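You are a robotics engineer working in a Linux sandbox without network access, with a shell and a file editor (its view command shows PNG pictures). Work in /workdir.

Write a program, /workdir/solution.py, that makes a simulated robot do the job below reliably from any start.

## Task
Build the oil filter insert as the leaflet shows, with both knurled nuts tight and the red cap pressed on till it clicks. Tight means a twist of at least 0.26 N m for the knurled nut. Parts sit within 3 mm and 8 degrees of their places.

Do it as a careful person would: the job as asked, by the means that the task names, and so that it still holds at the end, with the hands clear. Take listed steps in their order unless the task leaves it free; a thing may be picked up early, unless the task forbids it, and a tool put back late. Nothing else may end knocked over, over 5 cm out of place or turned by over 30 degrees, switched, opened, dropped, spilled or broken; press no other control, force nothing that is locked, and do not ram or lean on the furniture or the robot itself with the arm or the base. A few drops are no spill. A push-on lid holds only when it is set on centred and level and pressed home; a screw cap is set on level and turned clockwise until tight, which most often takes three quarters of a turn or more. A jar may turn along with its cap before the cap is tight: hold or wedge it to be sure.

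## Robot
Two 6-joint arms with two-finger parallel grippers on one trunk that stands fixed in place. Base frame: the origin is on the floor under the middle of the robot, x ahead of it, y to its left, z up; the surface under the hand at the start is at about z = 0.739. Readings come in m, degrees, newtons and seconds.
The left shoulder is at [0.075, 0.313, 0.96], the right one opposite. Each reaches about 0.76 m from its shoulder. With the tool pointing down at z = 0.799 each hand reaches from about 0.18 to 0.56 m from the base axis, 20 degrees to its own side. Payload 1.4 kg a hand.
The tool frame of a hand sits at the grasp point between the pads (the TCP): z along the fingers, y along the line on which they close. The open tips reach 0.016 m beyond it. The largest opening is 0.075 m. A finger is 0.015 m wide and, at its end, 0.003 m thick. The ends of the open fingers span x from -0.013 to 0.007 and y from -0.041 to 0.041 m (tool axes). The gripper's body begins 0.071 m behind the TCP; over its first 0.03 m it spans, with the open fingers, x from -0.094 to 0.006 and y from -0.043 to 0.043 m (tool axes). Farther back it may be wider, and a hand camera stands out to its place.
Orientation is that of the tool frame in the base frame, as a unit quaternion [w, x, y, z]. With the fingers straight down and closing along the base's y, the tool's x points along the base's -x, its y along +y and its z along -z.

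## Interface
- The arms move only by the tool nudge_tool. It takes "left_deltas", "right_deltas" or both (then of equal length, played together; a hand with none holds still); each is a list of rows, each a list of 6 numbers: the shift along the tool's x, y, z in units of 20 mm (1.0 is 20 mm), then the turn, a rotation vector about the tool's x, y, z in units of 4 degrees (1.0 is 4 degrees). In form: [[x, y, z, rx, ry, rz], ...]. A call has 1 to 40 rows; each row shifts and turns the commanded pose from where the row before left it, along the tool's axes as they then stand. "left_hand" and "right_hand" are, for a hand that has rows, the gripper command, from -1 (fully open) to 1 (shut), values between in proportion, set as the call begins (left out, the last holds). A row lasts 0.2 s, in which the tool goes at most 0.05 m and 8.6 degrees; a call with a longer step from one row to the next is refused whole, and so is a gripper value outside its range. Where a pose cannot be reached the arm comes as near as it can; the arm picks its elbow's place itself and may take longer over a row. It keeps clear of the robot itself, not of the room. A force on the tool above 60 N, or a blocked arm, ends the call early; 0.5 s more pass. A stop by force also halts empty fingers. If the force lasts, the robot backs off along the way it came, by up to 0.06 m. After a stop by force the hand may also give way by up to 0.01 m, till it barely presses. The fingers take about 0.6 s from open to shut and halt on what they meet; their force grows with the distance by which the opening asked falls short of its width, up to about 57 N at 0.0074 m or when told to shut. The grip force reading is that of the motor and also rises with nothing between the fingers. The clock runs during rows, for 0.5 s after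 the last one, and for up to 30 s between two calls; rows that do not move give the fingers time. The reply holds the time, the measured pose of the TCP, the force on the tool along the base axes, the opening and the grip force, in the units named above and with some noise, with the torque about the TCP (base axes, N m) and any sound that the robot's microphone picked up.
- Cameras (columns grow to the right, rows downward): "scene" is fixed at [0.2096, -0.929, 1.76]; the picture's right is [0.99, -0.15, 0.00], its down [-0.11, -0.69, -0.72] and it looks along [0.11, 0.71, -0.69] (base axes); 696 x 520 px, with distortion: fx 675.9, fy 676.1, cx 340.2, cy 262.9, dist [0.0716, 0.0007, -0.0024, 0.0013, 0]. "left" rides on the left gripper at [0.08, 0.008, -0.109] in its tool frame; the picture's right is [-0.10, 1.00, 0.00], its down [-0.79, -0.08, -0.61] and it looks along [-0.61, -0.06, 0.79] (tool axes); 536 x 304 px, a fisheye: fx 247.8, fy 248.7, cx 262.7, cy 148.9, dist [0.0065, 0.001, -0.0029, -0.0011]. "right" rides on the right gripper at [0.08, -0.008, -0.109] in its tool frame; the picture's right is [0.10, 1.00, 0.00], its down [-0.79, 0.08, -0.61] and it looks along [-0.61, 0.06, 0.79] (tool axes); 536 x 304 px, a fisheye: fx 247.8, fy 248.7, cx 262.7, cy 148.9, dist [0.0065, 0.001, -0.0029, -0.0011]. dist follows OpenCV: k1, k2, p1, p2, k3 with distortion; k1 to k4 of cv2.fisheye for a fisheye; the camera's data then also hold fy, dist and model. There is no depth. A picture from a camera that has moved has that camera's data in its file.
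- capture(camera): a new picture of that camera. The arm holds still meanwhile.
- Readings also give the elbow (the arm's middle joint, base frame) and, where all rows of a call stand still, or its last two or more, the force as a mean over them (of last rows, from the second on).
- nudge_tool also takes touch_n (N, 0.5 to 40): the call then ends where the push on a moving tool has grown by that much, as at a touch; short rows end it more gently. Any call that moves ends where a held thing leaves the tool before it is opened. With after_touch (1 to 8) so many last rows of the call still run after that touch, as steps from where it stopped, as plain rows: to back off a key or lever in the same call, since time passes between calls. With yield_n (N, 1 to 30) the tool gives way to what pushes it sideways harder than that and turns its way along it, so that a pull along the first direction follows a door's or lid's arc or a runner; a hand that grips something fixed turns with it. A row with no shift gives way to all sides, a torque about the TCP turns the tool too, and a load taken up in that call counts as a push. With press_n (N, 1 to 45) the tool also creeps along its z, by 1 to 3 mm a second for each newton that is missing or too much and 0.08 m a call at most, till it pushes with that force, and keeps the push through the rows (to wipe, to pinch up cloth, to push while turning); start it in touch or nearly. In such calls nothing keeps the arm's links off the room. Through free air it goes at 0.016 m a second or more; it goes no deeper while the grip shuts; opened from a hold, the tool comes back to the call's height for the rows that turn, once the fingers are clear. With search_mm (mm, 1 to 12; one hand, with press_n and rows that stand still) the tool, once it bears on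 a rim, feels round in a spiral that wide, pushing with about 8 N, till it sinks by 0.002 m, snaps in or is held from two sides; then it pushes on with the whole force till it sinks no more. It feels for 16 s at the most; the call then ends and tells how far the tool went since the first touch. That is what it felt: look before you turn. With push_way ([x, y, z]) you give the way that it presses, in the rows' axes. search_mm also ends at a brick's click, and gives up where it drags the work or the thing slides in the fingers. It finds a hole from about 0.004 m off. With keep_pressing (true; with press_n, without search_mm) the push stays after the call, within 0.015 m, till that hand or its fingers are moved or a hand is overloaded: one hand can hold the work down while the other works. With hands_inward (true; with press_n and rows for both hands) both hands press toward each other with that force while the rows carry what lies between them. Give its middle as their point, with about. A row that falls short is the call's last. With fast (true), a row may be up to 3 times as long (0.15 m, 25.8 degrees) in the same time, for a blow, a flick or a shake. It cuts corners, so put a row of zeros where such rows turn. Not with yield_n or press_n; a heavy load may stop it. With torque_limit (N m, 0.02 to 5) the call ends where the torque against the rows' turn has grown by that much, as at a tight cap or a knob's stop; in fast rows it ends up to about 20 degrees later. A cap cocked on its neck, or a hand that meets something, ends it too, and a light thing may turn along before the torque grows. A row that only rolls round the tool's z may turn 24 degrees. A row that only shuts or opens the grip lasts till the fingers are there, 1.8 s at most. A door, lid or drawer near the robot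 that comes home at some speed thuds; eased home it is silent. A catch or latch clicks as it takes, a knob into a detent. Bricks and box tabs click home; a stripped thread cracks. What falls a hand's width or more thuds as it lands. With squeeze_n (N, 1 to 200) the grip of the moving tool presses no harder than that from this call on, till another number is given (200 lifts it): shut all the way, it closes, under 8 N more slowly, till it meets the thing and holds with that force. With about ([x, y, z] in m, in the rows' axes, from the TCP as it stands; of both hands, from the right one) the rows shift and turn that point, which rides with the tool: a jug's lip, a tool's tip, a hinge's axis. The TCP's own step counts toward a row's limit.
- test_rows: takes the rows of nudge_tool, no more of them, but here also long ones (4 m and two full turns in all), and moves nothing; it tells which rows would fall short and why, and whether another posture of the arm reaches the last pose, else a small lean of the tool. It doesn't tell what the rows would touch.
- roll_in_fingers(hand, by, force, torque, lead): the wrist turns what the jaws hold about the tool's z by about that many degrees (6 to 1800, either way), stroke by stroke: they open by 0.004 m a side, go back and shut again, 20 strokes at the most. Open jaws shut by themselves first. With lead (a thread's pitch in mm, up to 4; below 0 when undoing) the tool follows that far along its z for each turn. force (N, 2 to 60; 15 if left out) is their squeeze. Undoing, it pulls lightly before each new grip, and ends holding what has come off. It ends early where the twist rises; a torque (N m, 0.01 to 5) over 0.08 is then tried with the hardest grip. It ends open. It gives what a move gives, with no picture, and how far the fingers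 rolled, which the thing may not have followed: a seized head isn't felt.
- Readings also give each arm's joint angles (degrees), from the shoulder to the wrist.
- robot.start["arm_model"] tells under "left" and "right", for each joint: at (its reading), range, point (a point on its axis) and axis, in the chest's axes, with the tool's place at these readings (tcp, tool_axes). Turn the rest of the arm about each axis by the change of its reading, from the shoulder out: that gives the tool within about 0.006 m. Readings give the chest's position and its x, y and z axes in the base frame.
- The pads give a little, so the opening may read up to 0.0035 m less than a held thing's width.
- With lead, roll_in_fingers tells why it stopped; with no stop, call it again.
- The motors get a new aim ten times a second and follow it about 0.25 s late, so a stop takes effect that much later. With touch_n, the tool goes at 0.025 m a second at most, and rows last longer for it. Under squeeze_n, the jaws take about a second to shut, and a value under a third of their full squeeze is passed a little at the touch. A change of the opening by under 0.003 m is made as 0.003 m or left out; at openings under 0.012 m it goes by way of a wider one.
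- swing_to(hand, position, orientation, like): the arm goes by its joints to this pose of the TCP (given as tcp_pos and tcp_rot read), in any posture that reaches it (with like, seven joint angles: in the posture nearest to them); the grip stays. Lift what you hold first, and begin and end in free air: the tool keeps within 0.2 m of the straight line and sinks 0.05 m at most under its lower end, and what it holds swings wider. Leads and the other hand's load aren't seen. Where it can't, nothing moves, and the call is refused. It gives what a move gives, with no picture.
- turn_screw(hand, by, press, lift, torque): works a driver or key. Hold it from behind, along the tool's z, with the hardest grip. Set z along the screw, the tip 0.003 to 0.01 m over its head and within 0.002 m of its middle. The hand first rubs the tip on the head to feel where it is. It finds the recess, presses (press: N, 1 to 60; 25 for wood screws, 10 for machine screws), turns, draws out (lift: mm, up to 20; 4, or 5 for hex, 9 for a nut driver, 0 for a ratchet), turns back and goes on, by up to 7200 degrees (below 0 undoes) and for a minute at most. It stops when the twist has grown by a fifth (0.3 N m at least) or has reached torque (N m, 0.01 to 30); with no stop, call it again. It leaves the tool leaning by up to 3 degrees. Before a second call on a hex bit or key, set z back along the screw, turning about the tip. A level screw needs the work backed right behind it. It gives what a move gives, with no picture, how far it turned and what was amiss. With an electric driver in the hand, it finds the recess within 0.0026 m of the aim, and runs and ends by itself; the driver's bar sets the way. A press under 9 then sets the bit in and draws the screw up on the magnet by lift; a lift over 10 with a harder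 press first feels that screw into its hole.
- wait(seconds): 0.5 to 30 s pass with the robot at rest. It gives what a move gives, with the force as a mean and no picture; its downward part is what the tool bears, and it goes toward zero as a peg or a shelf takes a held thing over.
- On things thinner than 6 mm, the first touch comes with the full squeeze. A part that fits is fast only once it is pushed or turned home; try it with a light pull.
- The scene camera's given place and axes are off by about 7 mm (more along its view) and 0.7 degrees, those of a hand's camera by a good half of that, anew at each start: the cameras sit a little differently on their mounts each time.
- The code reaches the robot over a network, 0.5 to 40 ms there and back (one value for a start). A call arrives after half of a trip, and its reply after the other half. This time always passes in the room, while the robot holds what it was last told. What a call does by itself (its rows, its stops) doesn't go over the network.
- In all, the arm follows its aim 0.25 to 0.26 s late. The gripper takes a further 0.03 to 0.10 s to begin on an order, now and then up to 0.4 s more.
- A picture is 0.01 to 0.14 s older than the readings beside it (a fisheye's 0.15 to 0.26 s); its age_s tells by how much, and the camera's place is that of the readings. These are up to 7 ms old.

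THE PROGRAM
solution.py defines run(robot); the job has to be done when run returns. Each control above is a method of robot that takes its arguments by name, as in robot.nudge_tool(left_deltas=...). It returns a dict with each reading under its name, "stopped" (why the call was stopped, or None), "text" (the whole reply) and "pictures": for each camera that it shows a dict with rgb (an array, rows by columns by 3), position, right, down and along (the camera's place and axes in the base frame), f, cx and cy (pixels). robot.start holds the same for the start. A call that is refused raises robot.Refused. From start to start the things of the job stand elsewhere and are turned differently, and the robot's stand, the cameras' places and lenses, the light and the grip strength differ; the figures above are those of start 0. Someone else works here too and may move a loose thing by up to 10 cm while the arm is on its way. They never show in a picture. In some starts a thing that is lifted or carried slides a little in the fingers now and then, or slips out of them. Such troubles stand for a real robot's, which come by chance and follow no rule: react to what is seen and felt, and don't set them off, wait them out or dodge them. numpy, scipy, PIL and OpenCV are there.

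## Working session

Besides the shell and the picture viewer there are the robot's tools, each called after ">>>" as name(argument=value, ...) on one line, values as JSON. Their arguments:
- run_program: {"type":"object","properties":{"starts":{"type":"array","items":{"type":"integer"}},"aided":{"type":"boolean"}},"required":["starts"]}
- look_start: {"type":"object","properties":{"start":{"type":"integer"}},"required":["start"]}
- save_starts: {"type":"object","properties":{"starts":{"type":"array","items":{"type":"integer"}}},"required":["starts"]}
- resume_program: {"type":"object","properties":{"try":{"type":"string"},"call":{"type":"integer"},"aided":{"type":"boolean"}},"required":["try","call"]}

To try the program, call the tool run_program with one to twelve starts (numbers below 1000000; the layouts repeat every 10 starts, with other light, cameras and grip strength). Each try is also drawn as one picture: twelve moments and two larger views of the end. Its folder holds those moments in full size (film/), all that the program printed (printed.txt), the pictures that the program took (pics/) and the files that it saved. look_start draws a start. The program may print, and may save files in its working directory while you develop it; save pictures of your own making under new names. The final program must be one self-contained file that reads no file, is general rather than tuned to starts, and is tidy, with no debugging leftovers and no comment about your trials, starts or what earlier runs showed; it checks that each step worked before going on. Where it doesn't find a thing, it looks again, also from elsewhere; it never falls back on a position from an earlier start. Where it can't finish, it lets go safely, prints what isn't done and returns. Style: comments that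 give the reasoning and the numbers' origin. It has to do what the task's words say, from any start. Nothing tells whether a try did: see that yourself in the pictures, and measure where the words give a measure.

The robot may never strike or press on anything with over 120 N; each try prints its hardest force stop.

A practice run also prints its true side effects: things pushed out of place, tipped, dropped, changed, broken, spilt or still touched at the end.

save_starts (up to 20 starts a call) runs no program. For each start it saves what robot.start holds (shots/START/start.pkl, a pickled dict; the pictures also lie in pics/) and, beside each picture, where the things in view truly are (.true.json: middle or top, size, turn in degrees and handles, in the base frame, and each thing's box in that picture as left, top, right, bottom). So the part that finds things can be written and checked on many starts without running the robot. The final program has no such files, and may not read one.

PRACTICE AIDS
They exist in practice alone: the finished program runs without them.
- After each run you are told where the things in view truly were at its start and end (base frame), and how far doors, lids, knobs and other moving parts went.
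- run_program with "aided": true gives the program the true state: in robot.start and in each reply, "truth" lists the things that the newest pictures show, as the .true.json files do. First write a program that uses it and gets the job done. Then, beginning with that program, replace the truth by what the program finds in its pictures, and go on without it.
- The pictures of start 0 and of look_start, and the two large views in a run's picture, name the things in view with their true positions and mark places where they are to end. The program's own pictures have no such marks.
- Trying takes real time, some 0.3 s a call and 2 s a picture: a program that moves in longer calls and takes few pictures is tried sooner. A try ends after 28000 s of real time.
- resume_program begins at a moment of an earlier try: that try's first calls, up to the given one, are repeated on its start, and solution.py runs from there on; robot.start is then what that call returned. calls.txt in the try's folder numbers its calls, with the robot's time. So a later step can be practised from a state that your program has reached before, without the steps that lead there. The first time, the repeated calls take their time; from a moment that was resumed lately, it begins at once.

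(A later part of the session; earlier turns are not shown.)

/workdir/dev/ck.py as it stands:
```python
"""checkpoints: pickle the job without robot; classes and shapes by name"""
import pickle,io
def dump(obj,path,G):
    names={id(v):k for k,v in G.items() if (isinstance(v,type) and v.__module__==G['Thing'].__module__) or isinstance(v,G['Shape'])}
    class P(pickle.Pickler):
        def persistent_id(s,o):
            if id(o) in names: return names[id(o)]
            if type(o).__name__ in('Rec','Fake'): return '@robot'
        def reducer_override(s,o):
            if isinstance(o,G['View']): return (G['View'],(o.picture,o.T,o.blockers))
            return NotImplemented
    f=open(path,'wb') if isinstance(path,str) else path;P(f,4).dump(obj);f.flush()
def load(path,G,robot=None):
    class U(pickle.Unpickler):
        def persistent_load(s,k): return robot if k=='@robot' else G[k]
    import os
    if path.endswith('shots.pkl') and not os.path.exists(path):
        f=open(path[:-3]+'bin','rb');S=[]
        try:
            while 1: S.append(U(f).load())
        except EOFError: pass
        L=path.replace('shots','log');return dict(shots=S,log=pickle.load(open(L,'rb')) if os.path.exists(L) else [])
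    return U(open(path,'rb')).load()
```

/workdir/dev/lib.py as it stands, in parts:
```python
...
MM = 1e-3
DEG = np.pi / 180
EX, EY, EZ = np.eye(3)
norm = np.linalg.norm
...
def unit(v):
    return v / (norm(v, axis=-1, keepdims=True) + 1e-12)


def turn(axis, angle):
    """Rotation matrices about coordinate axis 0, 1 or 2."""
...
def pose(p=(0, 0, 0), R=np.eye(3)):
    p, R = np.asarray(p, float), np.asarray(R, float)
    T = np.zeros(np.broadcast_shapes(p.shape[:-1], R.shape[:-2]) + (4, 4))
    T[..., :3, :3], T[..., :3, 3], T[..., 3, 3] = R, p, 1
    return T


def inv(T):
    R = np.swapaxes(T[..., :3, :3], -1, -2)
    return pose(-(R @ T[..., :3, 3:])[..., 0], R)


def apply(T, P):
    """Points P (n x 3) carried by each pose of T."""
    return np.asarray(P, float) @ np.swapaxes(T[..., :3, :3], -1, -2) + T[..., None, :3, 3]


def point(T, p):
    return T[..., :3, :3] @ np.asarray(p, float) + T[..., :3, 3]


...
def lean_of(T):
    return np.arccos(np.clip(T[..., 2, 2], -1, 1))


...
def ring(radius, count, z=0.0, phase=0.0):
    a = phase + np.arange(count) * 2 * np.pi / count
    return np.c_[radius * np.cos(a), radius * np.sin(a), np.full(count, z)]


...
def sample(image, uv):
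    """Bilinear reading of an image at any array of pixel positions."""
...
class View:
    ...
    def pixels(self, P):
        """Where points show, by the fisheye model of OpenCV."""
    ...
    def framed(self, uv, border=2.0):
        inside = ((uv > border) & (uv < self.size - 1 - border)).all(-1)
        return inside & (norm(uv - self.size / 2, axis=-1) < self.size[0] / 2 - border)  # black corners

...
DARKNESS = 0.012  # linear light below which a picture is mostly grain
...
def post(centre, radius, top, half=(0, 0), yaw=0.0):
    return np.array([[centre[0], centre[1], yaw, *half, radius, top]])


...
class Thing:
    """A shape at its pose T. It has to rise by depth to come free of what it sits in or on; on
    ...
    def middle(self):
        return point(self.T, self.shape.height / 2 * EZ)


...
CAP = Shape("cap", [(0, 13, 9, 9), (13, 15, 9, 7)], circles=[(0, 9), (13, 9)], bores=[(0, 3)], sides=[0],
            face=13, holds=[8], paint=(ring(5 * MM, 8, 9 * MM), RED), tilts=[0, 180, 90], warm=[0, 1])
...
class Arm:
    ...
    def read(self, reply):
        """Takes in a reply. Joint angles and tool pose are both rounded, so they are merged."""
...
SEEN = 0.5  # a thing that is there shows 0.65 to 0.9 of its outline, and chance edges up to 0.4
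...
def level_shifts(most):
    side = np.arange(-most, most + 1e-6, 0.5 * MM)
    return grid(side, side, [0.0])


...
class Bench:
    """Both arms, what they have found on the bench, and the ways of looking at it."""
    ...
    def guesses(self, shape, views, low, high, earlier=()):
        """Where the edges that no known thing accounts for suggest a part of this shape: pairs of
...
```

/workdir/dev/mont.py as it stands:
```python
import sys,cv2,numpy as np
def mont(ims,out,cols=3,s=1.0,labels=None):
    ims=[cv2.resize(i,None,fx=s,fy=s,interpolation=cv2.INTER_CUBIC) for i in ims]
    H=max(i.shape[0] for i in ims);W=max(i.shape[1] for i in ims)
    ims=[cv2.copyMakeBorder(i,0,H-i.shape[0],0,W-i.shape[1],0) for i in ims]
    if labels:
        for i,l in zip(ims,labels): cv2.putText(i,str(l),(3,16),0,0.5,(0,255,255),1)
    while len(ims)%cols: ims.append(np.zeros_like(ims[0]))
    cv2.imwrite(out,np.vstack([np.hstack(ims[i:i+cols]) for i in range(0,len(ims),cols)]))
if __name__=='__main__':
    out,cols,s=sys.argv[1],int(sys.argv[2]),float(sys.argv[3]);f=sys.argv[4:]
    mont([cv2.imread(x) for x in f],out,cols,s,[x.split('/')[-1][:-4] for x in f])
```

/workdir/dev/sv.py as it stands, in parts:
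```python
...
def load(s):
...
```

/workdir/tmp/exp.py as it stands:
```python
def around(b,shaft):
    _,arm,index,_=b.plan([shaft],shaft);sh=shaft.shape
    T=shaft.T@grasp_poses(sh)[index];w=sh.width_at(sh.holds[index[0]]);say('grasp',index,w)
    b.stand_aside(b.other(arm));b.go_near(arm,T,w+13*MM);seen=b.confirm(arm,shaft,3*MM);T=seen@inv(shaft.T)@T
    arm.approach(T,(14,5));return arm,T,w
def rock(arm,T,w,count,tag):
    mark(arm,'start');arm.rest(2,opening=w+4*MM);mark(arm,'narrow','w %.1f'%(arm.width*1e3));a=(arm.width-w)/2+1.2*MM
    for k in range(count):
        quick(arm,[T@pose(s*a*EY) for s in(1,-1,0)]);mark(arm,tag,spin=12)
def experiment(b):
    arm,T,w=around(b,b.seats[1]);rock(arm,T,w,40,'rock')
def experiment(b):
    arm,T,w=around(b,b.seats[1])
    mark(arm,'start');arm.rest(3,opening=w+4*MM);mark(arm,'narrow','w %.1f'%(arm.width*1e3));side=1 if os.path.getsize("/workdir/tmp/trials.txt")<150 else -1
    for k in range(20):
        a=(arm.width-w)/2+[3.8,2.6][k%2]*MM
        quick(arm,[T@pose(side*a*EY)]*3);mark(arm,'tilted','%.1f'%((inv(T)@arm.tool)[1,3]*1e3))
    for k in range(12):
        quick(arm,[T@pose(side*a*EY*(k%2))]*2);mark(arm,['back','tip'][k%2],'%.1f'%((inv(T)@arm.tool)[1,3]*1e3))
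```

```bash
cd /workdir/dev && cat sv.py | head -40; cat > t118.py <<'E'
"""crops round the cap in the shots of a run: t118.py RUN lo hi"""
from sv import *
import sys
d=ck.load('../runs/%s/shots.pkl'%sys.argv[1],vars(lib));lo,hi=map(int,sys.argv[2:4]);ims=[];L=[]
for s in d['shots']:
    if lo<=s['n']<=hi:
        v=s['view'];v.T=s['T0']
        for sh,T in s['things']:
            if sh is CAP:
                c=point(T,7.5*MM*EZ);far=norm(c-v.eye)
                u=v.pixels(c[None])[0]
                if far<0.3 and v.framed(u[None],5)[0]:
                    k=far/0.15*4.5;M=np.array([[k,0,100-k*u[0]],[0,k,100-k*u[1]]])
                    ims.append(cv2.warpAffine(((v.picture['rgb'][...,::-1]/255.)**.8*255).astype(np.uint8),M,(200,200),flags=cv2.INTER_CUBIC))
                    L.append('%d %.0f %+.1f'%(s['n'],far*1e3,T[:3,2]@unit(v.eye-c)))
mont(ims[:48],'../tmp/m.png',8,labels=L[:48])
E
python t118.py 090_start105 1200 1520
```

```text
import os;os.environ['OMP_NUM_THREADS']='1'
import lib,time,pickle
from lib import *
from mont import mont
np.set_printoptions(precision=2,suppress=True,linewidth=200)
SC=np.r_[[1e3]*3,[1/DEG]*3]
def load(s):
    d=pickle.load(open(f'/workdir/runs/009_start{s}/survey.pkl','rb'))
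    V=[View(*v) for v in d['views']];M=[]
    for m in d['models']:
        a=ArmModel.__new__(ArmModel);a.__dict__=m;M.append(a)
    F=[np.array([.06,.3,.96]),np.array([.06,-.3,.96])];a,b=M[0].stand[:3,3],M[1].stand[:3,3]
    yaw=np.arctan2(*(a-b)[[1,0]])-np.pi/2;W=upright((a+b)/2,yaw)@pose(-(F[0]+F[1])/2)
    if os.path.exists('/workdir/tmp/W.pkl'): W=pickle.load(open('/workdir/tmp/W.pkl','rb'))[s];yaw=yaw_of(W)
    tr=[(t['name'],point(W,t['centre']),t.get('yaw',0)*DEG+yaw) for t in d['truth']]
    return V,M,W,tr,d
def draw(v,outline,s=3,box=None,col=(0,255,0),gam=1):
    uv=v.pixels(outline[:,:3]);c=uv.mean(0) if len(uv) else v.size/2
    w,h=box if box else (int(np.ptp(uv[:,0]))+24,int(np.ptp(uv[:,1]))+24)
    A=np.array([[s,0,(w/2-c[0])*s],[0,s,(h/2-c[1])*s]])
    im=cv2.warpAffine(((v.picture['rgb'][...,::-1]/255.)**gam*255).astype(np.uint8),A,(int(w*s),int(h*s)),flags=cv2.INTER_CUBIC)
    for u in uv@A[:,:2].T+A[:,2]: cv2.circle(im,tuple((u*8).round().astype(int).tolist()),6,col,-1,cv2.LINE_AA,3)
    return im
def side(v,c,w,lo,hi,s=4,axis=EZ,gam=.7,marks=True):
    """picture laid on the upright plane through c facing the camera; s px per mm"""
    x=unit(np.cross(c-v.eye,axis));us=np.arange(-w,w,1/s)*MM;zs=np.arange(hi,lo,-1/s)*MM
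    P=c+us[None,:,None]*x+zs[:,None,None]*axis
    im=cv2.remap(((v.picture['rgb'][...,::-1]/255.)**gam*255).astype(np.uint8),v.pixels(P).astype(np.float32),None,cv2.INTER_CUBIC)
    for z in range(int(np.ceil(lo/10))*10,int(hi),10):
        y=int((hi-z)*s);cv2.line(im,(0,y),(8,y),(0,255,255));cv2.putText(im,str(z),(9,y+4),0,.35,(0,255,255))
    e=v.eye-c-axis*(lo+hi)/2e3;cv2.putText(im,'d%d e%d'%(norm(e)*1e3,np.arcsin(e@axis/norm(e))/DEG),(40,12),0,.4,(255,255,0));return im
import ck
def bench(s,cls=None,path=None):
    cls=cls or Bench;b=cls.__new__(cls);b.__dict__=ck.load(path or f'/workdir/tmp/ck{s}.pkl',vars(lib));return b
def world_of(SH):
    P=[t['centre'] for x in SH[len(SH)//3:] for t in x['truth'] or [] if 'filter c' in t['name'] and not t.get('tilt')]
    B=[t['centre'] for x in SH[6:] for t in x['truth'] or [] if 'bronze bush' in t['name']];c=np.median(B,0)
    P=np.unique(P,axis=0);P=P[abs(norm((P-c)[:,:2],axis=1)-.06)<.003];P=P[abs(P[:,2]-c[2]-.05)<.002];a=np.arctan2(*(P-c)[:,[1,0]].T)
    yaw=np.angle(np.exp(10j*(a-np.pi/2)).mean())/10;k=np.round((a-np.pi/2-yaw)/(36*DEG)).astype(int)%10
    o=(P[:,:2]-STATIONS[k]@turn(2,yaw)[:2,:2].T).mean(0);return inv(upright([*o,P[:,2].mean()-.0875],yaw))
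```

View /workdir/tmp/m.png

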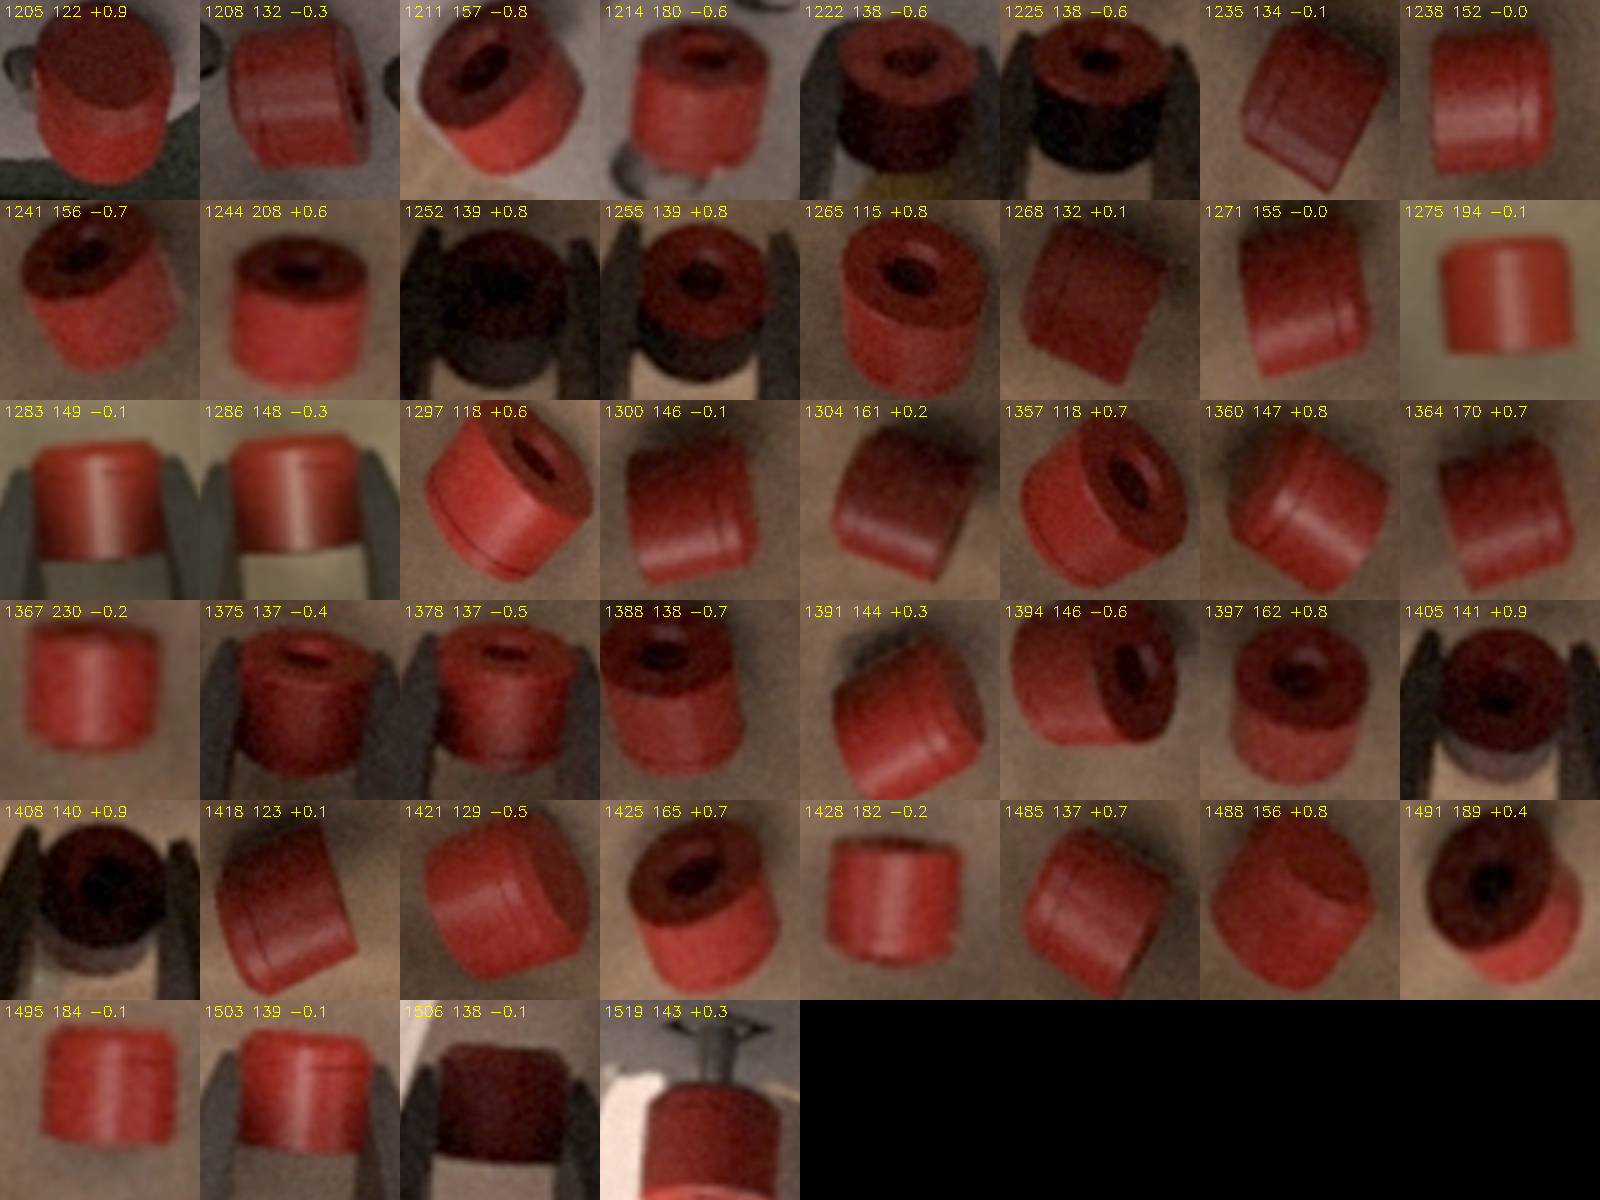

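```bash
cd /workdir; cp -r src tmp/src_089; grep -h " cap [lr] " runs/087_*/log.txt runs/090_*/log.txt | grep -v STOPOVER | sed -E 's/ seen.* end [^ ]+//; s/askew [^ ]+//g' | cut -c1-170; sed -n 1138,1146p runs/090_start105/calls.txt | cut -c1-200; cat dev/main_h.py dev/main_k.py; cat dev/strip.py
```

```text
984 cap l 35/8  22 -1.1,0.1,-1.2 snap seen -0.9,0.8,-0.1 92
744 cap l 15/8   22 -0.4,-0.1,-1.5 snap seen -0.8,0.1,-0.4 91
749 cap l 25/8  22 -0.3,0.0,-1.0  seen -0.6,0.5,-0.2 88
1135 cap r 35/8  22 -0.7,-0.1,-2.0 snap TROUBLE 1158 the right arm was stopped in row 6 (right hand): the force on the tool passed its limit at 80 N (the readings are fro
829 cap l 40/8  22 0.5,0.1,-2.9 snap seen -1.0,1.0,-0.1 90
778 cap l 25/8  22 -0.1,0.9,-1.7 snap seen -1.3,1.7,-0.1 95
779 cap l 30/8  22 -0.4,-0.2,-2.2 snap seen -1.5,0.2,-0.2 81
794 cap r 40/8  22 0.0,0.7,-2.4 snap seen -1.2,0.3,-0.2 91
808 cap l 25/8   22 -0.8,-0.1,-1.0  36 -0.3,-0.0,-0.7  48 0.7,1.6,-4.7 snap seen -0.9,0.9,-0.1 88
833 cap l 35/8  22 1.5,0.6,-0.1 snap seen -0.0,1.5,-0.1 89
738 cap l 25/8  22 -0.2,-0.6,-0.9 snap seen -0.9,1.0,-0.2 90
1121 cap r 35/8  22 -1.0,-1.3,0.6 36 1.1,-1.1,1.4 48 -0.1,-0.4,-1.7 48 3.4,-0.4,2.1 TROUBLE 1148 the cap did not click
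1271 cap l 60/8  seen 1.2,0.2,0.1 58 at -0.2,-0.4,1.8 grip 0.3,0.3,-2.5 58  TROUBLE 1283 the cap is held so that it cannot be set in
 sought cap -179.8,-39.7,8.9 90 68 1491 cap r 60/8   seen -2.9,0.2,-0.4 49 TROUBLE 1519 the cap is not where it should be
812 cap l 40/8  22 0.5,-0.4,-0.6 snap seen -1.3,0.3,-0.1 88
786 cap l 25/8  TROUBLE 806 the cap slipped out of the fingers
931 cap r 40/8  22 1.2,0.5,-0.4 snap seen -0.7,-0.1,-0.2 82
868 cap l 25/8  22 0.9,-0.7,-0.0 snap seen 0.2,1.5,-0.1 80
950 cap l 45/8  22 -1.0,-0.3,3.3 36 -0.9,0.5,-0.1 snap seen -1.3,1.1,-0.4 96
866 cap l 15/8   22 -3.3,2.5,4.6 36 -1.7,2.5,2.2 snap seen 0.8,0.7,-0.2 93
751 cap l 30/8  22 0.4,0.7,3.1 36 1.5,1.0,-0.8 snap seen -1.3,0.8,-0.1 92
1138 2171.4 s nudge_tool
1139 2172.8 s nudge_tool
1140 2174.3 s nudge_tool
1141 2178.6 s nudge_tool
1142 2179.9 s nudge_tool
1143 2185.9 s nudge_tool
1144 2187.2 s nudge_tool
1145 2194.3 s nudge_tool
1146 2195.6 s nudge_tool
def run(robot):
    try: exec(open('/workdir/tmp/exp.py').read(),dict(globals(),robot=robot))
    except Trouble as e: say('trouble',e)
import os
RNG=np.random.default_rng(int.from_bytes(os.urandom(4),'little'))
STATE={}
def state(arm):
    STATE.update({t['name']:t for t in arm.reply['truth']});b,s=STATE['bronze bush'],STATE['drive shaft']
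    return np.r_[(np.array(s['centre'])-b['centre'])*1e3-[0,0,69],b['yaw'],s['yaw'],np.array(b['centre'])*1e3]
def stroke(arm,poses,still=0,unload=0,tail=0,head=0,load=0,**options):
    rows=[arm.aim]*head
    if load:
        arm.load=load;base=arm.meant+arm.strain(arm.q);rows.append(arm.aim+arm.strain(arm.q));start=arm.model.tool(base-arm.droop)
    else: base,start=arm.meant,arm.target
    q,room=arm.model.joints(np.array([start,*poses]));lead,most=arm.lead,arm.SLACK+arm.LASH
    for posture,step in zip(q[1:],np.diff(q,axis=0)):
        lead=np.clip(lead+8*step,-most,most);rows.append(base+posture-q[0]+lead+arm.strain(posture))
    last=rows[-1] if rows else arm.aim
    rows+=[last]*still
    if unload:
        rows+=list(np.linspace(last,last-arm.strain(q[-1]),unload+1)[1:]);arm.load=0.0
    arm.send(rows+rows[-1:]*tail,**options)
exec(open('/workdir/tmp/exp.py').read())
@hook(Job,'put')
def _(old,b,arm,place):
    if place not in b.seats or place.shape not in(SHAFT,PLATE): return old(b,arm,place)
    goal0=b.line_up(arm,place,0*EZ);thing,grip0,weight=arm.held,arm.grip,arm.load
    opening=arm.width+2*NARROW+2*MM;last=state(arm);s0=last;X=open('/workdir/tmp/trials.txt','a')
    def mark(tag,extra=''):
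        nonlocal last
        s=state(arm);d=abs(wrap(s[3:5]-last[3:5],360));ev=d[0]>4 or d[1]>6;bad=abs(s[7]-s0[7])>2 or np.hypot(*s[:2])>9
        print(place.shape.name[:3],tag,int(ev)+2*bad,'b%.1f s%.1f'%tuple(d),'xyz %.1f %.1f %.1f'%tuple(s[:3]),extra,file=X,flush=True);last=s
        if bad: raise KeyboardInterrupt
    for k in range(N):
        tag=RNG.choice(TAGS);goal=shifted(goal0,np.r_[RNG.normal(0,SIGMA,2),0]*MM)
        at=lambda h: shifted(goal,h*MM*EZ)@inv(arm.grip)
        err=lambda: 'off '+' '.join('%.1f'%x for x in offset(arm.carried,goal)*SC)
        phase='hover'
        try:
            if tag[0].isupper():
                for phase,act in held_trial(b,arm,tag,at,place,weight,k): act();mark(phase,err())
                continue
            arm.approach(at(place.mouth/MM+3),(5,2),EZ);mark(phase,err());phase=tag+'-in'
            go_in(b,arm,tag,at,goal,place);mark(phase,err());phase=tag+'-open'
            if arm.carried[2,3]-goal[2,3]<6*MM:
                arm.held=None;release(arm,tag,opening);mark(phase);phase=tag+'-after'
                arm.glide(shifted(goal0@inv(grip0),2*MM*EZ));mark(phase,'gap %.1f'%(1e3*Space(arm,place.shape.posts(goal0)).gaps(arm.q[None],arm.width)[0,:-3].min()));phase='lift'
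                arm.held,arm.grip=thing,inv(arm.tool)@goal0
            else: phase='liftcaught'
            top=place.depth/MM+8
            stroke(arm,[at(h) for h in(top*0.6,top)],head=2,load=0 if arm.load else weight,tail=2,opening=0);mark(phase)
            b.check_grip(arm);say()
        except Trouble as e:
            mark(phase,'TROUBLE '+str(e)[:90]);break
    raise KeyboardInterrupt
Job.look_around=lambda *a:None
import re
s=open('/workdir/dev/lib.py').read()
s=re.sub(r'(?m)^ *(note\(|say\(|before = arm\.grip).*\n','',s).replace('based = self','self').replace(' and force > PRESS','')
open('/workdir/solution.py','w').write(s)
print('long lines',[i+1 for i,l in enumerate(s.split('\n')) if len(l)>120])
```

```bash
cd /workdir && cat src/b_vision.py; cat dev/t113.py; cat dev/cases.py
```

```text
# ---------------------------------------------------------------- pictures

def sample(image, uv):
    """Bilinear reading of an image at any array of pixel positions."""
    flat = uv.reshape(-1, 2).astype(np.float32)
    rows = np.zeros((-(-max(len(flat), 1) // 512) * 512, 2), np.float32)
    rows[:len(flat)] = flat
    out = cv2.remap(image, rows.reshape(-1, 512, 2), None, cv2.INTER_LINEAR,
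                    borderMode=cv2.BORDER_REPLICATE)
    return out.reshape((-1,) + image.shape[2:])[:len(flat)].reshape(uv.shape[:-1] + image.shape[2:])


def given_pose(picture):
    U, _, V = np.linalg.svd(np.array([picture["right"], picture["down"], picture["along"]]).T)
    return pose(picture["position"], U @ V)


class View:
    """A picture with its camera's pose T, and the convex pieces of the hand that block it."""

    def __init__(self, picture, T, blockers=()):
        self.picture, self.T, self.blockers = picture, T, blockers
        self.focus = np.array([picture["f"], picture["fy"]])
        self.middle = np.array([picture["cx"], picture["cy"]])
        self.dist = np.array(picture["dist"])
        self.size = np.array(picture["rgb"].shape[1::-1])
        self.novel = None  # in a search: 0 for the pixels on the edges of what is known, else 1

    @property
    @functools.lru_cache(6)
    def light(self):
        """Blur spreads light, not grey values: only in linear light does an edge stay in place."""
        return cv2.LUT(np.asarray(self.picture["rgb"], np.uint8), np.float32(np.linspace(0, 1, 256) ** 2.2))

    @property
    def eye(self):
        return self.T[:3, 3]

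    def pixels(self, P):
        """Where points show, by the fisheye model of OpenCV."""
        X = (P - self.eye) @ self.T[:3, :3]
        r = np.hypot(X[..., 0], X[..., 1]) + 1e-12
        t = np.arctan2(r, X[..., 2])
        s, k = np.minimum(t * t, 2.0), self.dist
        xy = X[..., :2] * (t * (1 + s * (k[0] + s * (k[1] + s * (k[2] + s * k[3])))) / r)[..., None]
        return xy * self.focus + self.middle

    def pixel_rates(self, P):
        """Pixels of the points, and how they move per metre (n x 2 x 3)."""
        uv = self.pixels(P)
        return uv, np.stack([(self.pixels(P + 1e-5 * e) - uv) * 1e5 for e in np.eye(3)], -1)

    def framed(self, uv, border=2.0):
        inside = ((uv > border) & (uv < self.size - 1 - border)).all(-1)
        return inside & (norm(uv - self.size / 2, axis=-1) < self.size[0] / 2 - border)  # black corners

    @functools.lru_cache(6)
    def slopes(self):
        """Relative change of each colour per pixel, across and down."""
        soft = cv2.GaussianBlur(self.light, (0, 0), 0.8)
        level = cv2.GaussianBlur(self.light, (0, 0), 1.5) + DARKNESS
        return [cv2.Sobel(soft, -1, *d, scale=1 / 8) / level for d in ((1, 0), (0, 1))]

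    def sees(self, P, columns=()):
        """Which points are in the picture and not behind the hand or one of the columns."""
        seen = self.framed(self.pixels(P))
        P = P[seen]
        way = self.eye - P
        free = ~pierces(P, way, np.reshape(columns, (-1, 8))).any(1)
        for planes in self.blockers:
            planes = planes @ inv(self.T)
            start, rate = planes[:, :3] @ P.T + planes[:, 3:], planes[:, :3] @ way.T
            cut = -start / np.where(abs(rate) < 1e-9, 1e-9, rate)
            enter = np.where(rate <= -1e-9, cut, 0).max(0, initial=0)
            free &= enter >= np.where(rate > -1e-9, cut, 1).min(0, initial=1)
        seen[seen] = free
        return seen


DARKNESS = 0.012  # linear light below which a picture is mostly grain


def pierces(P, way, columns):
    """Whether the stretch from P to P + way runs through each column (foot, axis, height, radius)."""
    foot, axis, height, radius = columns[:, :3], columns[:, 3:6], columns[:, 6], columns[:, 7]
    z, dz = P @ axis.T - (foot * axis).sum(1), way @ axis.T
    dz = np.where(abs(dz) < 1e-9, 1e-9, dz)
    a = (way * way).sum(1, keepdims=True) - dz * dz + 1e-12
    b = (P * way).sum(1, keepdims=True) - way @ foot.T - z * dz
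    square = b * b - a * (cdist(P, foot, "sqeuclidean") - z * z - radius ** 2)
    root = np.sqrt(np.maximum(square, 0))
    enter = np.maximum(np.maximum((-b - root) / a, np.minimum(-z / dz, (height - z) / dz)), 0)
    leave = np.minimum(np.minimum((-b + root) / a, np.maximum(-z / dz, (height - z) / dz)), 1)
    return (square > 0) & (enter < leave)


# An outline is an array with a row for each point on an edge: its place (3), the edge's
# direction (3), the direction out of the thing (3), and whether it is brighter outside (1),
# darker (-1) or may be either (0).

def circle_edge(radius, z, centre=(0, 0), brighter=0, pitch=2 * MM):
    out = ring(1.0, int(np.clip(2 * np.pi * radius / pitch, 12, 90)))
    return np.c_[out * radius + [*centre, z], np.cross(EZ, out), out, np.full(len(out), brighter)]


def line_edge(a, b, out, brighter=0, pitch=2.5 * MM):
    a, b = np.asarray(a, float), np.asarray(b, float)
    count = int(np.clip(norm(b - a) / pitch, 2, 30))
    t = (np.arange(count)[:, None] + 0.5) / count
    return np.c_[a + t * (b - a), np.tile(np.r_[unit(b - a), out, brighter], (count, 1))]


def box_edge(half, z, brighter=0, pitch=2.5 * MM):
    corners = np.array([[1, 1, 0], [-1, 1, 0], [-1, -1, 0], [1, -1, 0], [1, 1, 0]]) * [*half, 0] + z * EZ
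    return np.vstack([line_edge(a, b, np.cross(unit(b - a), EZ), brighter, pitch)
                      for a, b in zip(corners, corners[1:])])


def carried(T, outline):
    R = T[:3, :3].T
    return np.c_[apply(T, outline[:, :3]), outline[:, 3:6] @ R, outline[:, 6:9] @ R, outline[:, 9]]


def carry_columns(T, columns):
    return np.c_[apply(T, columns[:, :3]), columns[:, 3:6] @ T[:3, :3].T, columns[:, 6:]]


def across(view, outline):
    """Pixels of an outline, its outward normals in the picture, and the pixels' rates."""
    uv, rates = view.pixel_rates(outline[:, :3])
    along = unit((rates @ outline[:, 3:6, None])[..., 0])
    normal = np.c_[-along[:, 1], along[:, 0]]
    outward = ((rates @ outline[:, 6:9, None])[..., 0] * normal).sum(1)
    return uv, normal * np.where(outward < 0, -1, 1)[:, None], rates


def find_edges(view, outline, window):
    """How many pixels outside of each outline point the picture's edge lies, how surely (0 to 1),
    and how many pixels the point moves that way per metre."""
    uv, normal, rates = across(view, outline)
    steps = np.arange(-window - 3, window + 3.01, 0.5)
    line = uv[:, None] + normal[:, None] * steps[:, None]
    beside = (normal[:, ::-1] * [1, -1])[:, None] * 0.8
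    profile = sample(view.light, np.array([line - beside, line, line + beside])).mean(0)
    level = profile.mean(1, keepdims=True)
    level = (level + level.mean(2, keepdims=True)) / 2 + DARKNESS
    slope = 2 * gaussian_filter1d(profile / level, 1.5, axis=1, order=1)
    size = np.sqrt((slope ** 2).mean(2))
    peak = (size[:, 1:-1] > size[:, :-2]) & (size[:, 1:-1] >= size[:, 2:])
    peak &= (slope.mean(2)[:, 1:-1] * outline[:, 9:] >= 0) & (abs(steps[1:-1]) <= window)
    # A step of a tenth in brightness gives 0.04 a pixel, which is just above grain and wood figure.
    sure = size[:, 1:-1] ** 2 / (size[:, 1:-1] ** 2 + 0.05 ** 2) * peak
    best = (sure * size[:, 1:-1] ** 0.5 * np.exp(-(steps[1:-1] / window) ** 2)).argmax(1)
    row = np.arange(len(uv))
    a, b, c = (size[row, best + k] for k in range(3))
    found = steps[best + 1] + 0.25 * np.clip((a - c) / np.minimum(a - 2 * b + c, -1e-9), -2, 2)
    return found, sure[row, best], (normal[:, :, None] * rates).sum(1)


def edge_strength(view, uv, normal, brighter):
    """0 to 1: how clear an edge with this normal the picture has at each pixel position."""
    gx, gy = (sample(s, uv) for s in view.slopes())
    nx, ny = normal[..., :1].astype(np.float32), normal[..., 1:].astype(np.float32)
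    slope, cross = gx * nx + gy * ny, gy * nx - gx * ny
    size = np.maximum((slope ** 2 - 2 * cross ** 2).mean(-1), 0)
    return size / (size + 0.07 ** 2) * (slope.mean(-1) * brighter >= 0) * view.framed(uv)


def best_pose(views, outline_of, T, poses):
    """The one of the poses, all near T, at which the outline meets the most edges, and their share."""
    total, count = np.zeros(len(poses)), 0
    for view in views:
        outline = outline_of(view, T)
        outline = outline[::len(outline) // 120 + 1]
        if len(outline):
            _, normal, _ = across(view, outline)
            uv = view.pixels(apply(poses @ inv(T), outline[:, :3]))
            total += edge_strength(view, uv, normal, outline[:, 9]).sum(1)
            count += len(outline)
    return poses[total.argmax()] if count else T, total.max() / max(count, 1)


class Fit:
    """Lays an outline on the edges in the views, starting at the pose start.

    outline_of(view, T) gives the visible outline; prior is the inverse covariance (6 x 6) of the
    pose about expected. Afterwards T is the pose, support the share of the outline that has an
    edge within a pixel, and H and g are the normal equations of the pictures alone at T.
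    """
    PIXEL = 0.45  # neighbouring points err together, so this is about twice their scatter

    def __init__(self, views, outline_of, expected, prior, start=None, windows=(5, 3, 2, 1.5, 1.5)):
        self.T = expected if start is None else start
        self.H, self.g, self.support, self.count = np.zeros((6, 6)), np.zeros(6), 0.0, 0
        for window in windows:
            rows = []
            for view in views:
                outline = outline_of(view, self.T)
                if len(outline):
                    found, sure, rate = find_edges(view, outline, window)
                    rows.append(np.c_[found, sure, rate, np.cross(outline[:, :3] - self.T[:3, 3], rate)])
            if not rows:
                return
            rows = np.vstack(rows)
            found, sure, J = rows[:, 0], rows[:, 1], rows[:, 2:]
            pull, step = prior @ offset(expected, self.T), np.zeros(6)
            for scale in np.linspace(0.8, 0.4, 5) * window:
                weight = sure / (1 + ((found - J @ step) / scale) ** 2) ** 2 / self.PIXEL ** 2
                self.H = J.T @ (J * weight[:, None])
                step = np.linalg.solve(self.H + prior, J.T @ (weight * found) + pull)
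            self.T = moved(self.T, step)
            left = found - J @ step
            self.g = J.T @ (weight * left)
            self.count, self.support = len(left), float((sure * (abs(left) < 1)).mean())


def belief(shift, tilt, R=np.eye(3)):
    """Inverse covariance of a pose from its spreads along and about the axes R."""
    P = np.zeros((6, 6))
    P[:3, :3] = R / np.broadcast_to(shift, 3) ** 2 @ R.T
    P[3:, 3:] = R / np.broadcast_to(tilt, 3) ** 2 @ R.T
    return P


class Chart:
    """The views laid flat on the level plane at height z and averaged.

    Only what lies at that height falls on the same spot in all of them. An edge is kept as a
    complex number with twice its normal's angle, so that it adds up whichever side is brighter.
    """
    STEP, BLOCK = 1.25 * MM, 4  # a pixel covers 1.4 mm of the bench from 0.35 m

    def __init__(self, views, low, high, z, columns=()):
        axes = [np.arange(a, b, self.STEP * self.BLOCK) for a, b in zip(low, high)]
        self.corner = np.array(low) - self.STEP * (self.BLOCK - 1) / 2
        spots = grid(*axes, [z])
        fine = lambda a: cv2.resize(a.reshape(*map(len, axes), -1).astype(np.float32), None,
                                    fx=self.BLOCK, fy=self.BLOCK)
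        self.edges, self.colour, total = 0j, 0.0, 0.5  # a spot that only one view shows counts for less
        for view in views:
            way = view.eye - spots
            weight = fine(view.sees(spots, columns) * np.clip(way[:, 2] * 0.4 ** 3 / norm(way, axis=1) ** 4, 0, 2))
            flat = np.log(cv2.GaussianBlur(sample(view.light, fine(view.pixels(spots))), (0, 0), 0.6) + DARKNESS)
            slope = (cv2.Scharr(flat, -1, 0, 1) + 1j * cv2.Scharr(flat, -1, 1, 0)) / 32
            edge = (slope * slope).mean(2)
            self.edges += weight * edge / (abs(edge) + 0.08 ** 2)
            self.colour += weight[..., None] * flat
            total += weight
        self.edges /= total
        self.colour /= total[..., None]

    def mean_at(self, field, points, weights=1.0):
        """For each cell, the weighted mean of a field at these points about it."""
        cells = np.round(points[:, :2] / self.STEP).astype(int)
        reach = abs(cells).max()
        stencil = np.zeros((2 * reach + 1, 2 * reach + 1), np.float32)
        np.add.at(stencil, tuple(reach + cells.T), weights / len(cells))
        return cv2.filter2D(np.float32(field), -1, stencil, borderType=cv2.BORDER_CONSTANT)

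    def edges_met(self, outline):
        normals = (outline[:, 6] + 1j * outline[:, 7]) ** 2
        return sum(self.mean_at(part(self.edges), outline, part(normals)) for part in (np.real, np.imag))

    def painted(self, spots, hue):
        return self.mean_at(np.clip(self.colour @ hue, 0, 1), spots)

    def peaks(self, score_of, yaws, count, apart):
        """The upright poses that score best; score_of(T) scores all cells for the turn T."""
        best, best_yaw = np.zeros((2, *self.edges.shape))
        for yaw in yaws:
            score = score_of(upright((0, 0, 0), yaw))
            best_yaw[score > best] = yaw
            best = np.maximum(best, score)
        cells = np.argwhere(best == maximum_filter(best, 2 * int(apart / self.STEP) + 1))
        cells = cells[np.argsort(-best[tuple(cells.T)])[:count]]
        return [upright([*(self.corner + cell * self.STEP), 0], best_yaw[tuple(cell)]) for cell in cells]
from cases import *
import sys
CASES.append(('087_start91',855))
for k in map(int,sys.argv[1:]):
    b,odd=case(*CASES[k])
    for shape in sorted({x[0] for x in odd},key=lambda s:s.name):
        C=[x for x in odd if x[0] is shape];t0=time.time();tried=[];out=[]
        for s,g in b.guesses(shape,b.views,*WORK_AREA):
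            if len(tried)<3 and all(norm(g.middle-m)>.03 for m in tried):
                tried.append(g.middle);out.append('%.0fmm/%.0fdeg/%.0f'%(min(norm(g.middle-x[1]) for x in C)*1e3,lean_of(g.T)/DEG,s*100))
        print(k,shape.name,[x[2] for x in C],*out,'%.0fs'%(time.time()-t0),flush=True)
from sv import *
lib.note=lib.say=lambda *a,**k:0
NAMES=dict(shaft=SHAFT,bush=BUSH,candle=CANDLE,tube=TUBE,nut=NUT,cap=CAP,wheel=GEAR,plate=PLATE)
CASES=[('033_start34',471),('033_start35',739),('033_start36',507),('033_start39',255),('049_start41',402),('049_start46',171),('049_start49',216),('055_start46',173),('055_start46',277)]+[('056_start%d'%s,n) for s,ns in {50:(279,626),52:(202,508,1164),53:(173,272,508,1002),54:(1059,),55:(173,390),56:(173,),57:(173,276),58:(173,667),59:(852,)}.items() for n in ns]
def case(run,s):
    """bench after take_stock, and the truly stray things (shape, middle, tilt, yaw)"""
    import glob
    s=min((int(f.split('/st')[-1][:-4]) for f in glob.glob('../runs/%s/st*.pkl'%run)),key=lambda n:abs(n-s))
    f='../tmp/case_%s_%d.pkl'%(run,s)
    if os.path.exists(f):
        b=Job.__new__(Job);b.__dict__,odd=ck.load(f,vars(lib));return b,odd
    b=bench(0,Job,'../runs/%s/st%d.pkl'%(run,s));log=pickle.load(open('../runs/%s/log.pkl'%run,'rb'));b.tried=[]
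    F=[a.foot for a in b.arms];A,B=(a.model.stand[:3,3] for a in b.arms)
    W=upright((A+B)/2,np.arctan2(*(A-B)[[1,0]])-np.pi/2)@pose(-(F[0]+F[1])/2)
    b.take_stock(b.to_do()[0].shape)
    tr={(t['name'].split()[-1],tuple(t['centre']),t.get('yaw'),t.get('tilt') or 0) for n,k,a,r in log if s-45<=n<=s for t in r.get('truth') or [] if t['name'].split()[-1] in NAMES and t['centre'][2]>.6 and 'clamping' not in t['name'] and 'cooler' not in t['name']}
    tr=[(NAMES[n],point(W,c),tilt,yaw) for n,c,yaw,tilt in sorted(tr)]
    d=lambda x:min([t.middle-x[1] for t in b.things if t.shape is x[0]]+[EZ],key=norm)
    off=np.median([d(x) for x in tr if norm(d(x))<.012],0)
    odd=[]
    for x in tr:
        if b.lacking(x[0])>0 and norm(d(x)-off)>.006 and abs(x[1][1])<.6 and not any(o[0] is x[0] and norm(o[1]-x[1]-off)<.01 for o in odd): odd.append((x[0],x[1]+off,*x[2:]))
    ck.dump((b.__dict__,odd),f,vars(lib));return b,odd
def crops(b,c,size,n=2,outline=None):
    cols=b.columns();V=sorted(b.views,key=lambda v:norm(v.eye-c)-v.sees(c[None]+5*MM*EZ,cols)[0]-v.framed(v.pixels(c),25))[:n];ims=[]
    for v in V:
        u=v.pixels(c);s=200/(size*v.focus[0]/norm(v.eye-c));A=np.array([[s,0,100-u[0]*s],[0,s,100-u[1]*s]])
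        im=cv2.warpAffine(((v.picture['rgb'][...,::-1]/255.)**.8*255).astype(np.uint8),A,(200,200),flags=cv2.INTER_CUBIC)
        if outline:
            for p in v.pixels(outline(v)[:,:3])@A[:,:2].T+A[:,2]: cv2.circle(im,tuple((p*8).round().astype(int).tolist()),4,(0,255,0),-1,cv2.LINE_AA,3)
        ims.append(im[::-1,::-1].copy())
    return ims
if __name__=='__main__':
    ims=[];L=[]
    for k,(run,s) in enumerate(CASES):
        b,odd=case(run,s);print(k,run[-2:],s,[(x[0].name,(x[1]*1e3).round().astype(int).tolist(),x[2]) for x in odd])
        for x in odd: ims+=crops(b,x[1],1.3*max(x[0].height,2*x[0].radius)+.05);L+=['%d %s'%(k,x[0].name),'']
    mont(ims,'../tmp/m.png',10,labels=L)
```

```bash
cd /workdir/dev && grep -c "sought cap" ../runs/*/log.txt | grep -v ":0"; cat > t119.py <<'E'
"""darkness of the cap's facing end in the examine views"""
from sv import *
import sys,glob,re
lib.note=lib.say=lambda *a,**k:0
out=[]
for f in sorted(glob.glob('../runs/*/log.txt')):
    if 'sought cap' not in open(f).read(): continue
    run=f.split('/')[2];S=ck.load('../runs/%s/shots.pkl'%run,vars(lib))['shots']
    cap=lambda s:next((T for sh,T in s['things'] if sh is CAP),None)
    for i in range(len(S)-2):
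        Ts=[cap(s) for s in S[i:i+3]]
        if any(T is None for T in Ts) or any(s['k'] is not None for s in S[i:i+3]): continue
        if not all(np.allclose(T,Ts[0]) for T in Ts) or (i and cap(S[i-1]) is not None and np.allclose(cap(S[i-1]),Ts[0])): continue
        if S[i]['things'][-1][0] is not CAP: continue
        for s in S[i:i+3]: s['view'].T=s['T0']
        if max(norm(s['view'].eye-Ts[0][:3,3]) for s in S[i:i+3])>.3: continue
        out.append((run,S[i]['n'],[s['view'] for s in S[i:i+3]],S[i]['things']));print(run,S[i]['n'],Ts[0][:3,3]*1e3,lean_of(Ts[0])/DEG)
ck.dump(out,'../tmp/capviews.pkl',vars(lib))
E
python t119.py
```

```text
../runs/056_start52/log.txt:7
../runs/056_start54/log.txt:2
../runs/056_start55/log.txt:1
../runs/056_start59/log.txt:2
../runs/058_start62/log.txt:2
../runs/058_start67/log.txt:1
../runs/058_start70/log.txt:2
../runs/058_start71/log.txt:1
../runs/088_start91/log.txt:3
../runs/090_start105/log.txt:6
../runs/090_start107/log.txt:10
056_start52 285 [ 95.64 141.38   0.4 ] 4.570680225383104e-05
056_start52 512 [ 95.82 141.59   0.07] 3.4869102430494514e-05
056_start52 778 [ 95.53 141.37   0.52] 4.1300059168711e-05
056_start52 1006 [ 95.46 141.18   0.46] 6.226697106990876e-05
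056_start52 1080 [-180.    342.66   11.51] 102.0
056_start52 1168 [ 57.46   2.18 161.  ] 180.0
056_start54 1062 [  23.71 -456.89    9.  ] 90.0
056_start54 1071 [-14.71  -9.42 192.03] 180.0
056_start54 1080 [ -25.5  -442.83    9.  ] 90.0
056_start54 1139 [  24.08 -457.52    9.  ] 90.0
056_start54 1148 [-14.7   -9.75 192.03] 180.0
056_start54 1182 [-180.  -122.5    9. ] 90.0
056_start55 996 [-147.69  144.05    0.21] 3.322046313188779e-05
056_start59 735 [-111.82   -4.33    0.23] 7.807245333151182e-05
056_start59 769 [-180.    147.34   11.51] 102.0
056_start59 855 [155.08 -39.64   1.1 ] 3.219530497302375e-05
058_start62 713 [ 11.31 143.88  -0.14] 0.00013744960240351945
058_start62 1626 [ 15.03 142.61   0.05] 8.85334866473211e-05
058_start67 1407 [ 74.84 161.17   0.43] 9.810227002248644e-05
058_start70 1140 [ 31.13 129.42   0.31] 9.931703362972066e-05
058_start70 1172 [ 32.22 130.3   -0.5 ] 0.5566794177805497
058_start71 1364 [ 76.64 175.27  -0.21] 7.538391013145889e-05
088_start91 1173 [-187.24 -388.43    0.02] 1.0629396175241108e-05
088_start91 1375 [-14.45 -10.67 182.16] 14.209571357530404
088_start91 1514 [-42.45   1.68 155.76] 102.03894050247486
090_start105 1205 [-57.22 -31.75 156.03] 87.48643272939331
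090_start105 1235 [-187.5 -390.     9. ] 90.0
090_start105 1265 [-174.7  -34.7    9. ] 90.0
090_start105 1297 [-175.14  -34.05    9.36] 91.7430489842092
090_start105 1357 [-181.2   -39.63    0.41] 6.577382625836611e-05
090_start105 1388 [-185.3 -395.3    9. ] 90.0
090_start105 1418 [-174.7  -45.3    9. ] 90.0
090_start105 1485 [-179.31  -41.57    1.09] 4.05879357964448e-05
090_start107 861 [-72.86 214.02   9.54] 1.1004204475817774
090_start107 870 [-135.27  167.08   19.2 ] 166.70070213727809
090_start107 879 [-123.45  223.54   10.54] 21.3132482649922
090_start107 938 [-121.84  221.97    8.85] 25.013763478246656
090_start107 947 [-80.28 158.38  21.06] 157.5235949007829
090_start107 957 [  22.68 -195.08    9.45] 31.153316704601004
090_start107 1016 [ 10.48 -60.73 154.23] 111.31599696468413
090_start107 1026 [-125.1   226.26    9.64] 22.00328437323043
090_start107 1036 [-133.43  169.93    9.81] 18.119305648431418
090_start107 1095 [-69.77 216.11   7.58] 15.905180808588653
090_start107 1105 [ 14.36 -56.76 148.16] 68.83402818384715
090_start107 1115 [-123.55  224.47    8.7 ] 21.532434018666667
090_start107 1173 [  0.1  -61.54 144.32] 7.877722229263207
090_start107 1183 [-77.06 159.46  10.65] 17.56687179261396
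090_start107 1193 [  19.58 -196.44   10.89] 23.407587911152074
090_start107 1252 [  23.22 -195.07    7.45] 29.281685962867453
090_start107 1262 [-135.07  167.47   20.48] 141.910080547901
090_start107 1273 [ -36.34 -206.94    9.45] 14.483968697018959
090_start107 1332 [  16.11 -195.65   20.15] 157.59478483163397
090_start107 1341 [ -49.05 -152.28   19.67] 139.85927460496228
090_start107 1350 [   8.8  -136.59   10.8 ] 31.8654458374673
090_start107 1409 [ -33.74 -210.2     6.54] 22.42765531338874
090_start107 1418 [   5.42 -140.82   19.4 ] 158.47184861076326
090_start107 1429 [-70.36 220.06   8.22] 27.615812715059334
090_start107 1488 [-68.87 220.26   7.33] 29.157008395617556
090_start107 1498 [ -6.81 -68.1  156.03] 121.08412220231398
090_start107 1567 [-70.94 217.55   7.66] 15.813354905788035
090_start107 1576 [-127.71  222.47   19.97] 159.10316623731148
090_start107 1586 [78.21  3.33 43.61] 23.551468621705993
```

```bash
cd /workdir/dev && cat > t120.py <<'E'
from sv import *
import sys
lib.note=lib.say=lambda *a,**k:0
f='../tmp/capfits.pkl'
if not os.path.exists(f):
    R=[]
    for run,n,V,TH in ck.load('../tmp/capviews.pkl',vars(lib)):
        if '107' in run: continue
        b=Bench.__new__(Bench);b.arms=[];b.rng=np.random.default_rng(0);b.fences=post((2,0),0,.1)
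        b.things=[Thing(*x) for x in TH[:-1]];g=Thing(*TH[-1]);reach=CAP.height/4+15*MM
        s,t=b.guesses(CAP,V,*g.middle[:2]+[[-reach],[reach]],[g])[0]
        if s>SEEN: R.append((run,n,V,t.T,s))
    ck.dump(R,f,vars(lib))
R=ck.load(f,vars(lib));ims=[];L=[]
FLIP=pose(CAP.height*EZ,turn(0,np.pi))
for run,n,V,T,s in R:
    for v in V:
        c=point(T,7.5*MM*EZ);far=norm(c-v.eye);u=v.pixels(c[None])[0]
        cs=T[:3,2]@unit(v.eye-c);E=T if cs<0 else T@FLIP
        face=-unit(point(inv(E),v.eye))[2]
        red=lambda P:np.log(sample(v.light,v.pixels(apply(E,P)))[:,0]+DARKNESS/4)
        d=np.median(red(ring(5.5*MM,12)))-np.median(red(ring(1.2*MM,6)))
        d2=np.median(red(ring(5.5*MM,12)))-np.percentile(red(level_shifts(3*MM)),15)
        k=far/0.15*3;M=np.array([[k,0,66-k*u[0]],[0,k,70-k*u[1]]])
        im=cv2.warpAffine(((v.picture['rgb'][...,::-1]/255.)**.8*255).astype(np.uint8),M,(133,133),flags=cv2.INTER_CUBIC)
        cv2.putText(im,'%.1f %.1f'%(d,d2),(2,128),0,.45,(255,255,255));ims.append(im);L.append('%d %+.1f %.2f'%(n,cs,face))
mont(ims,'../tmp/m.png',12,labels=L)
E
time python t120.py
```

```text
real	2m5.659s
user	1m54.153s
sys	0m11.458s
```

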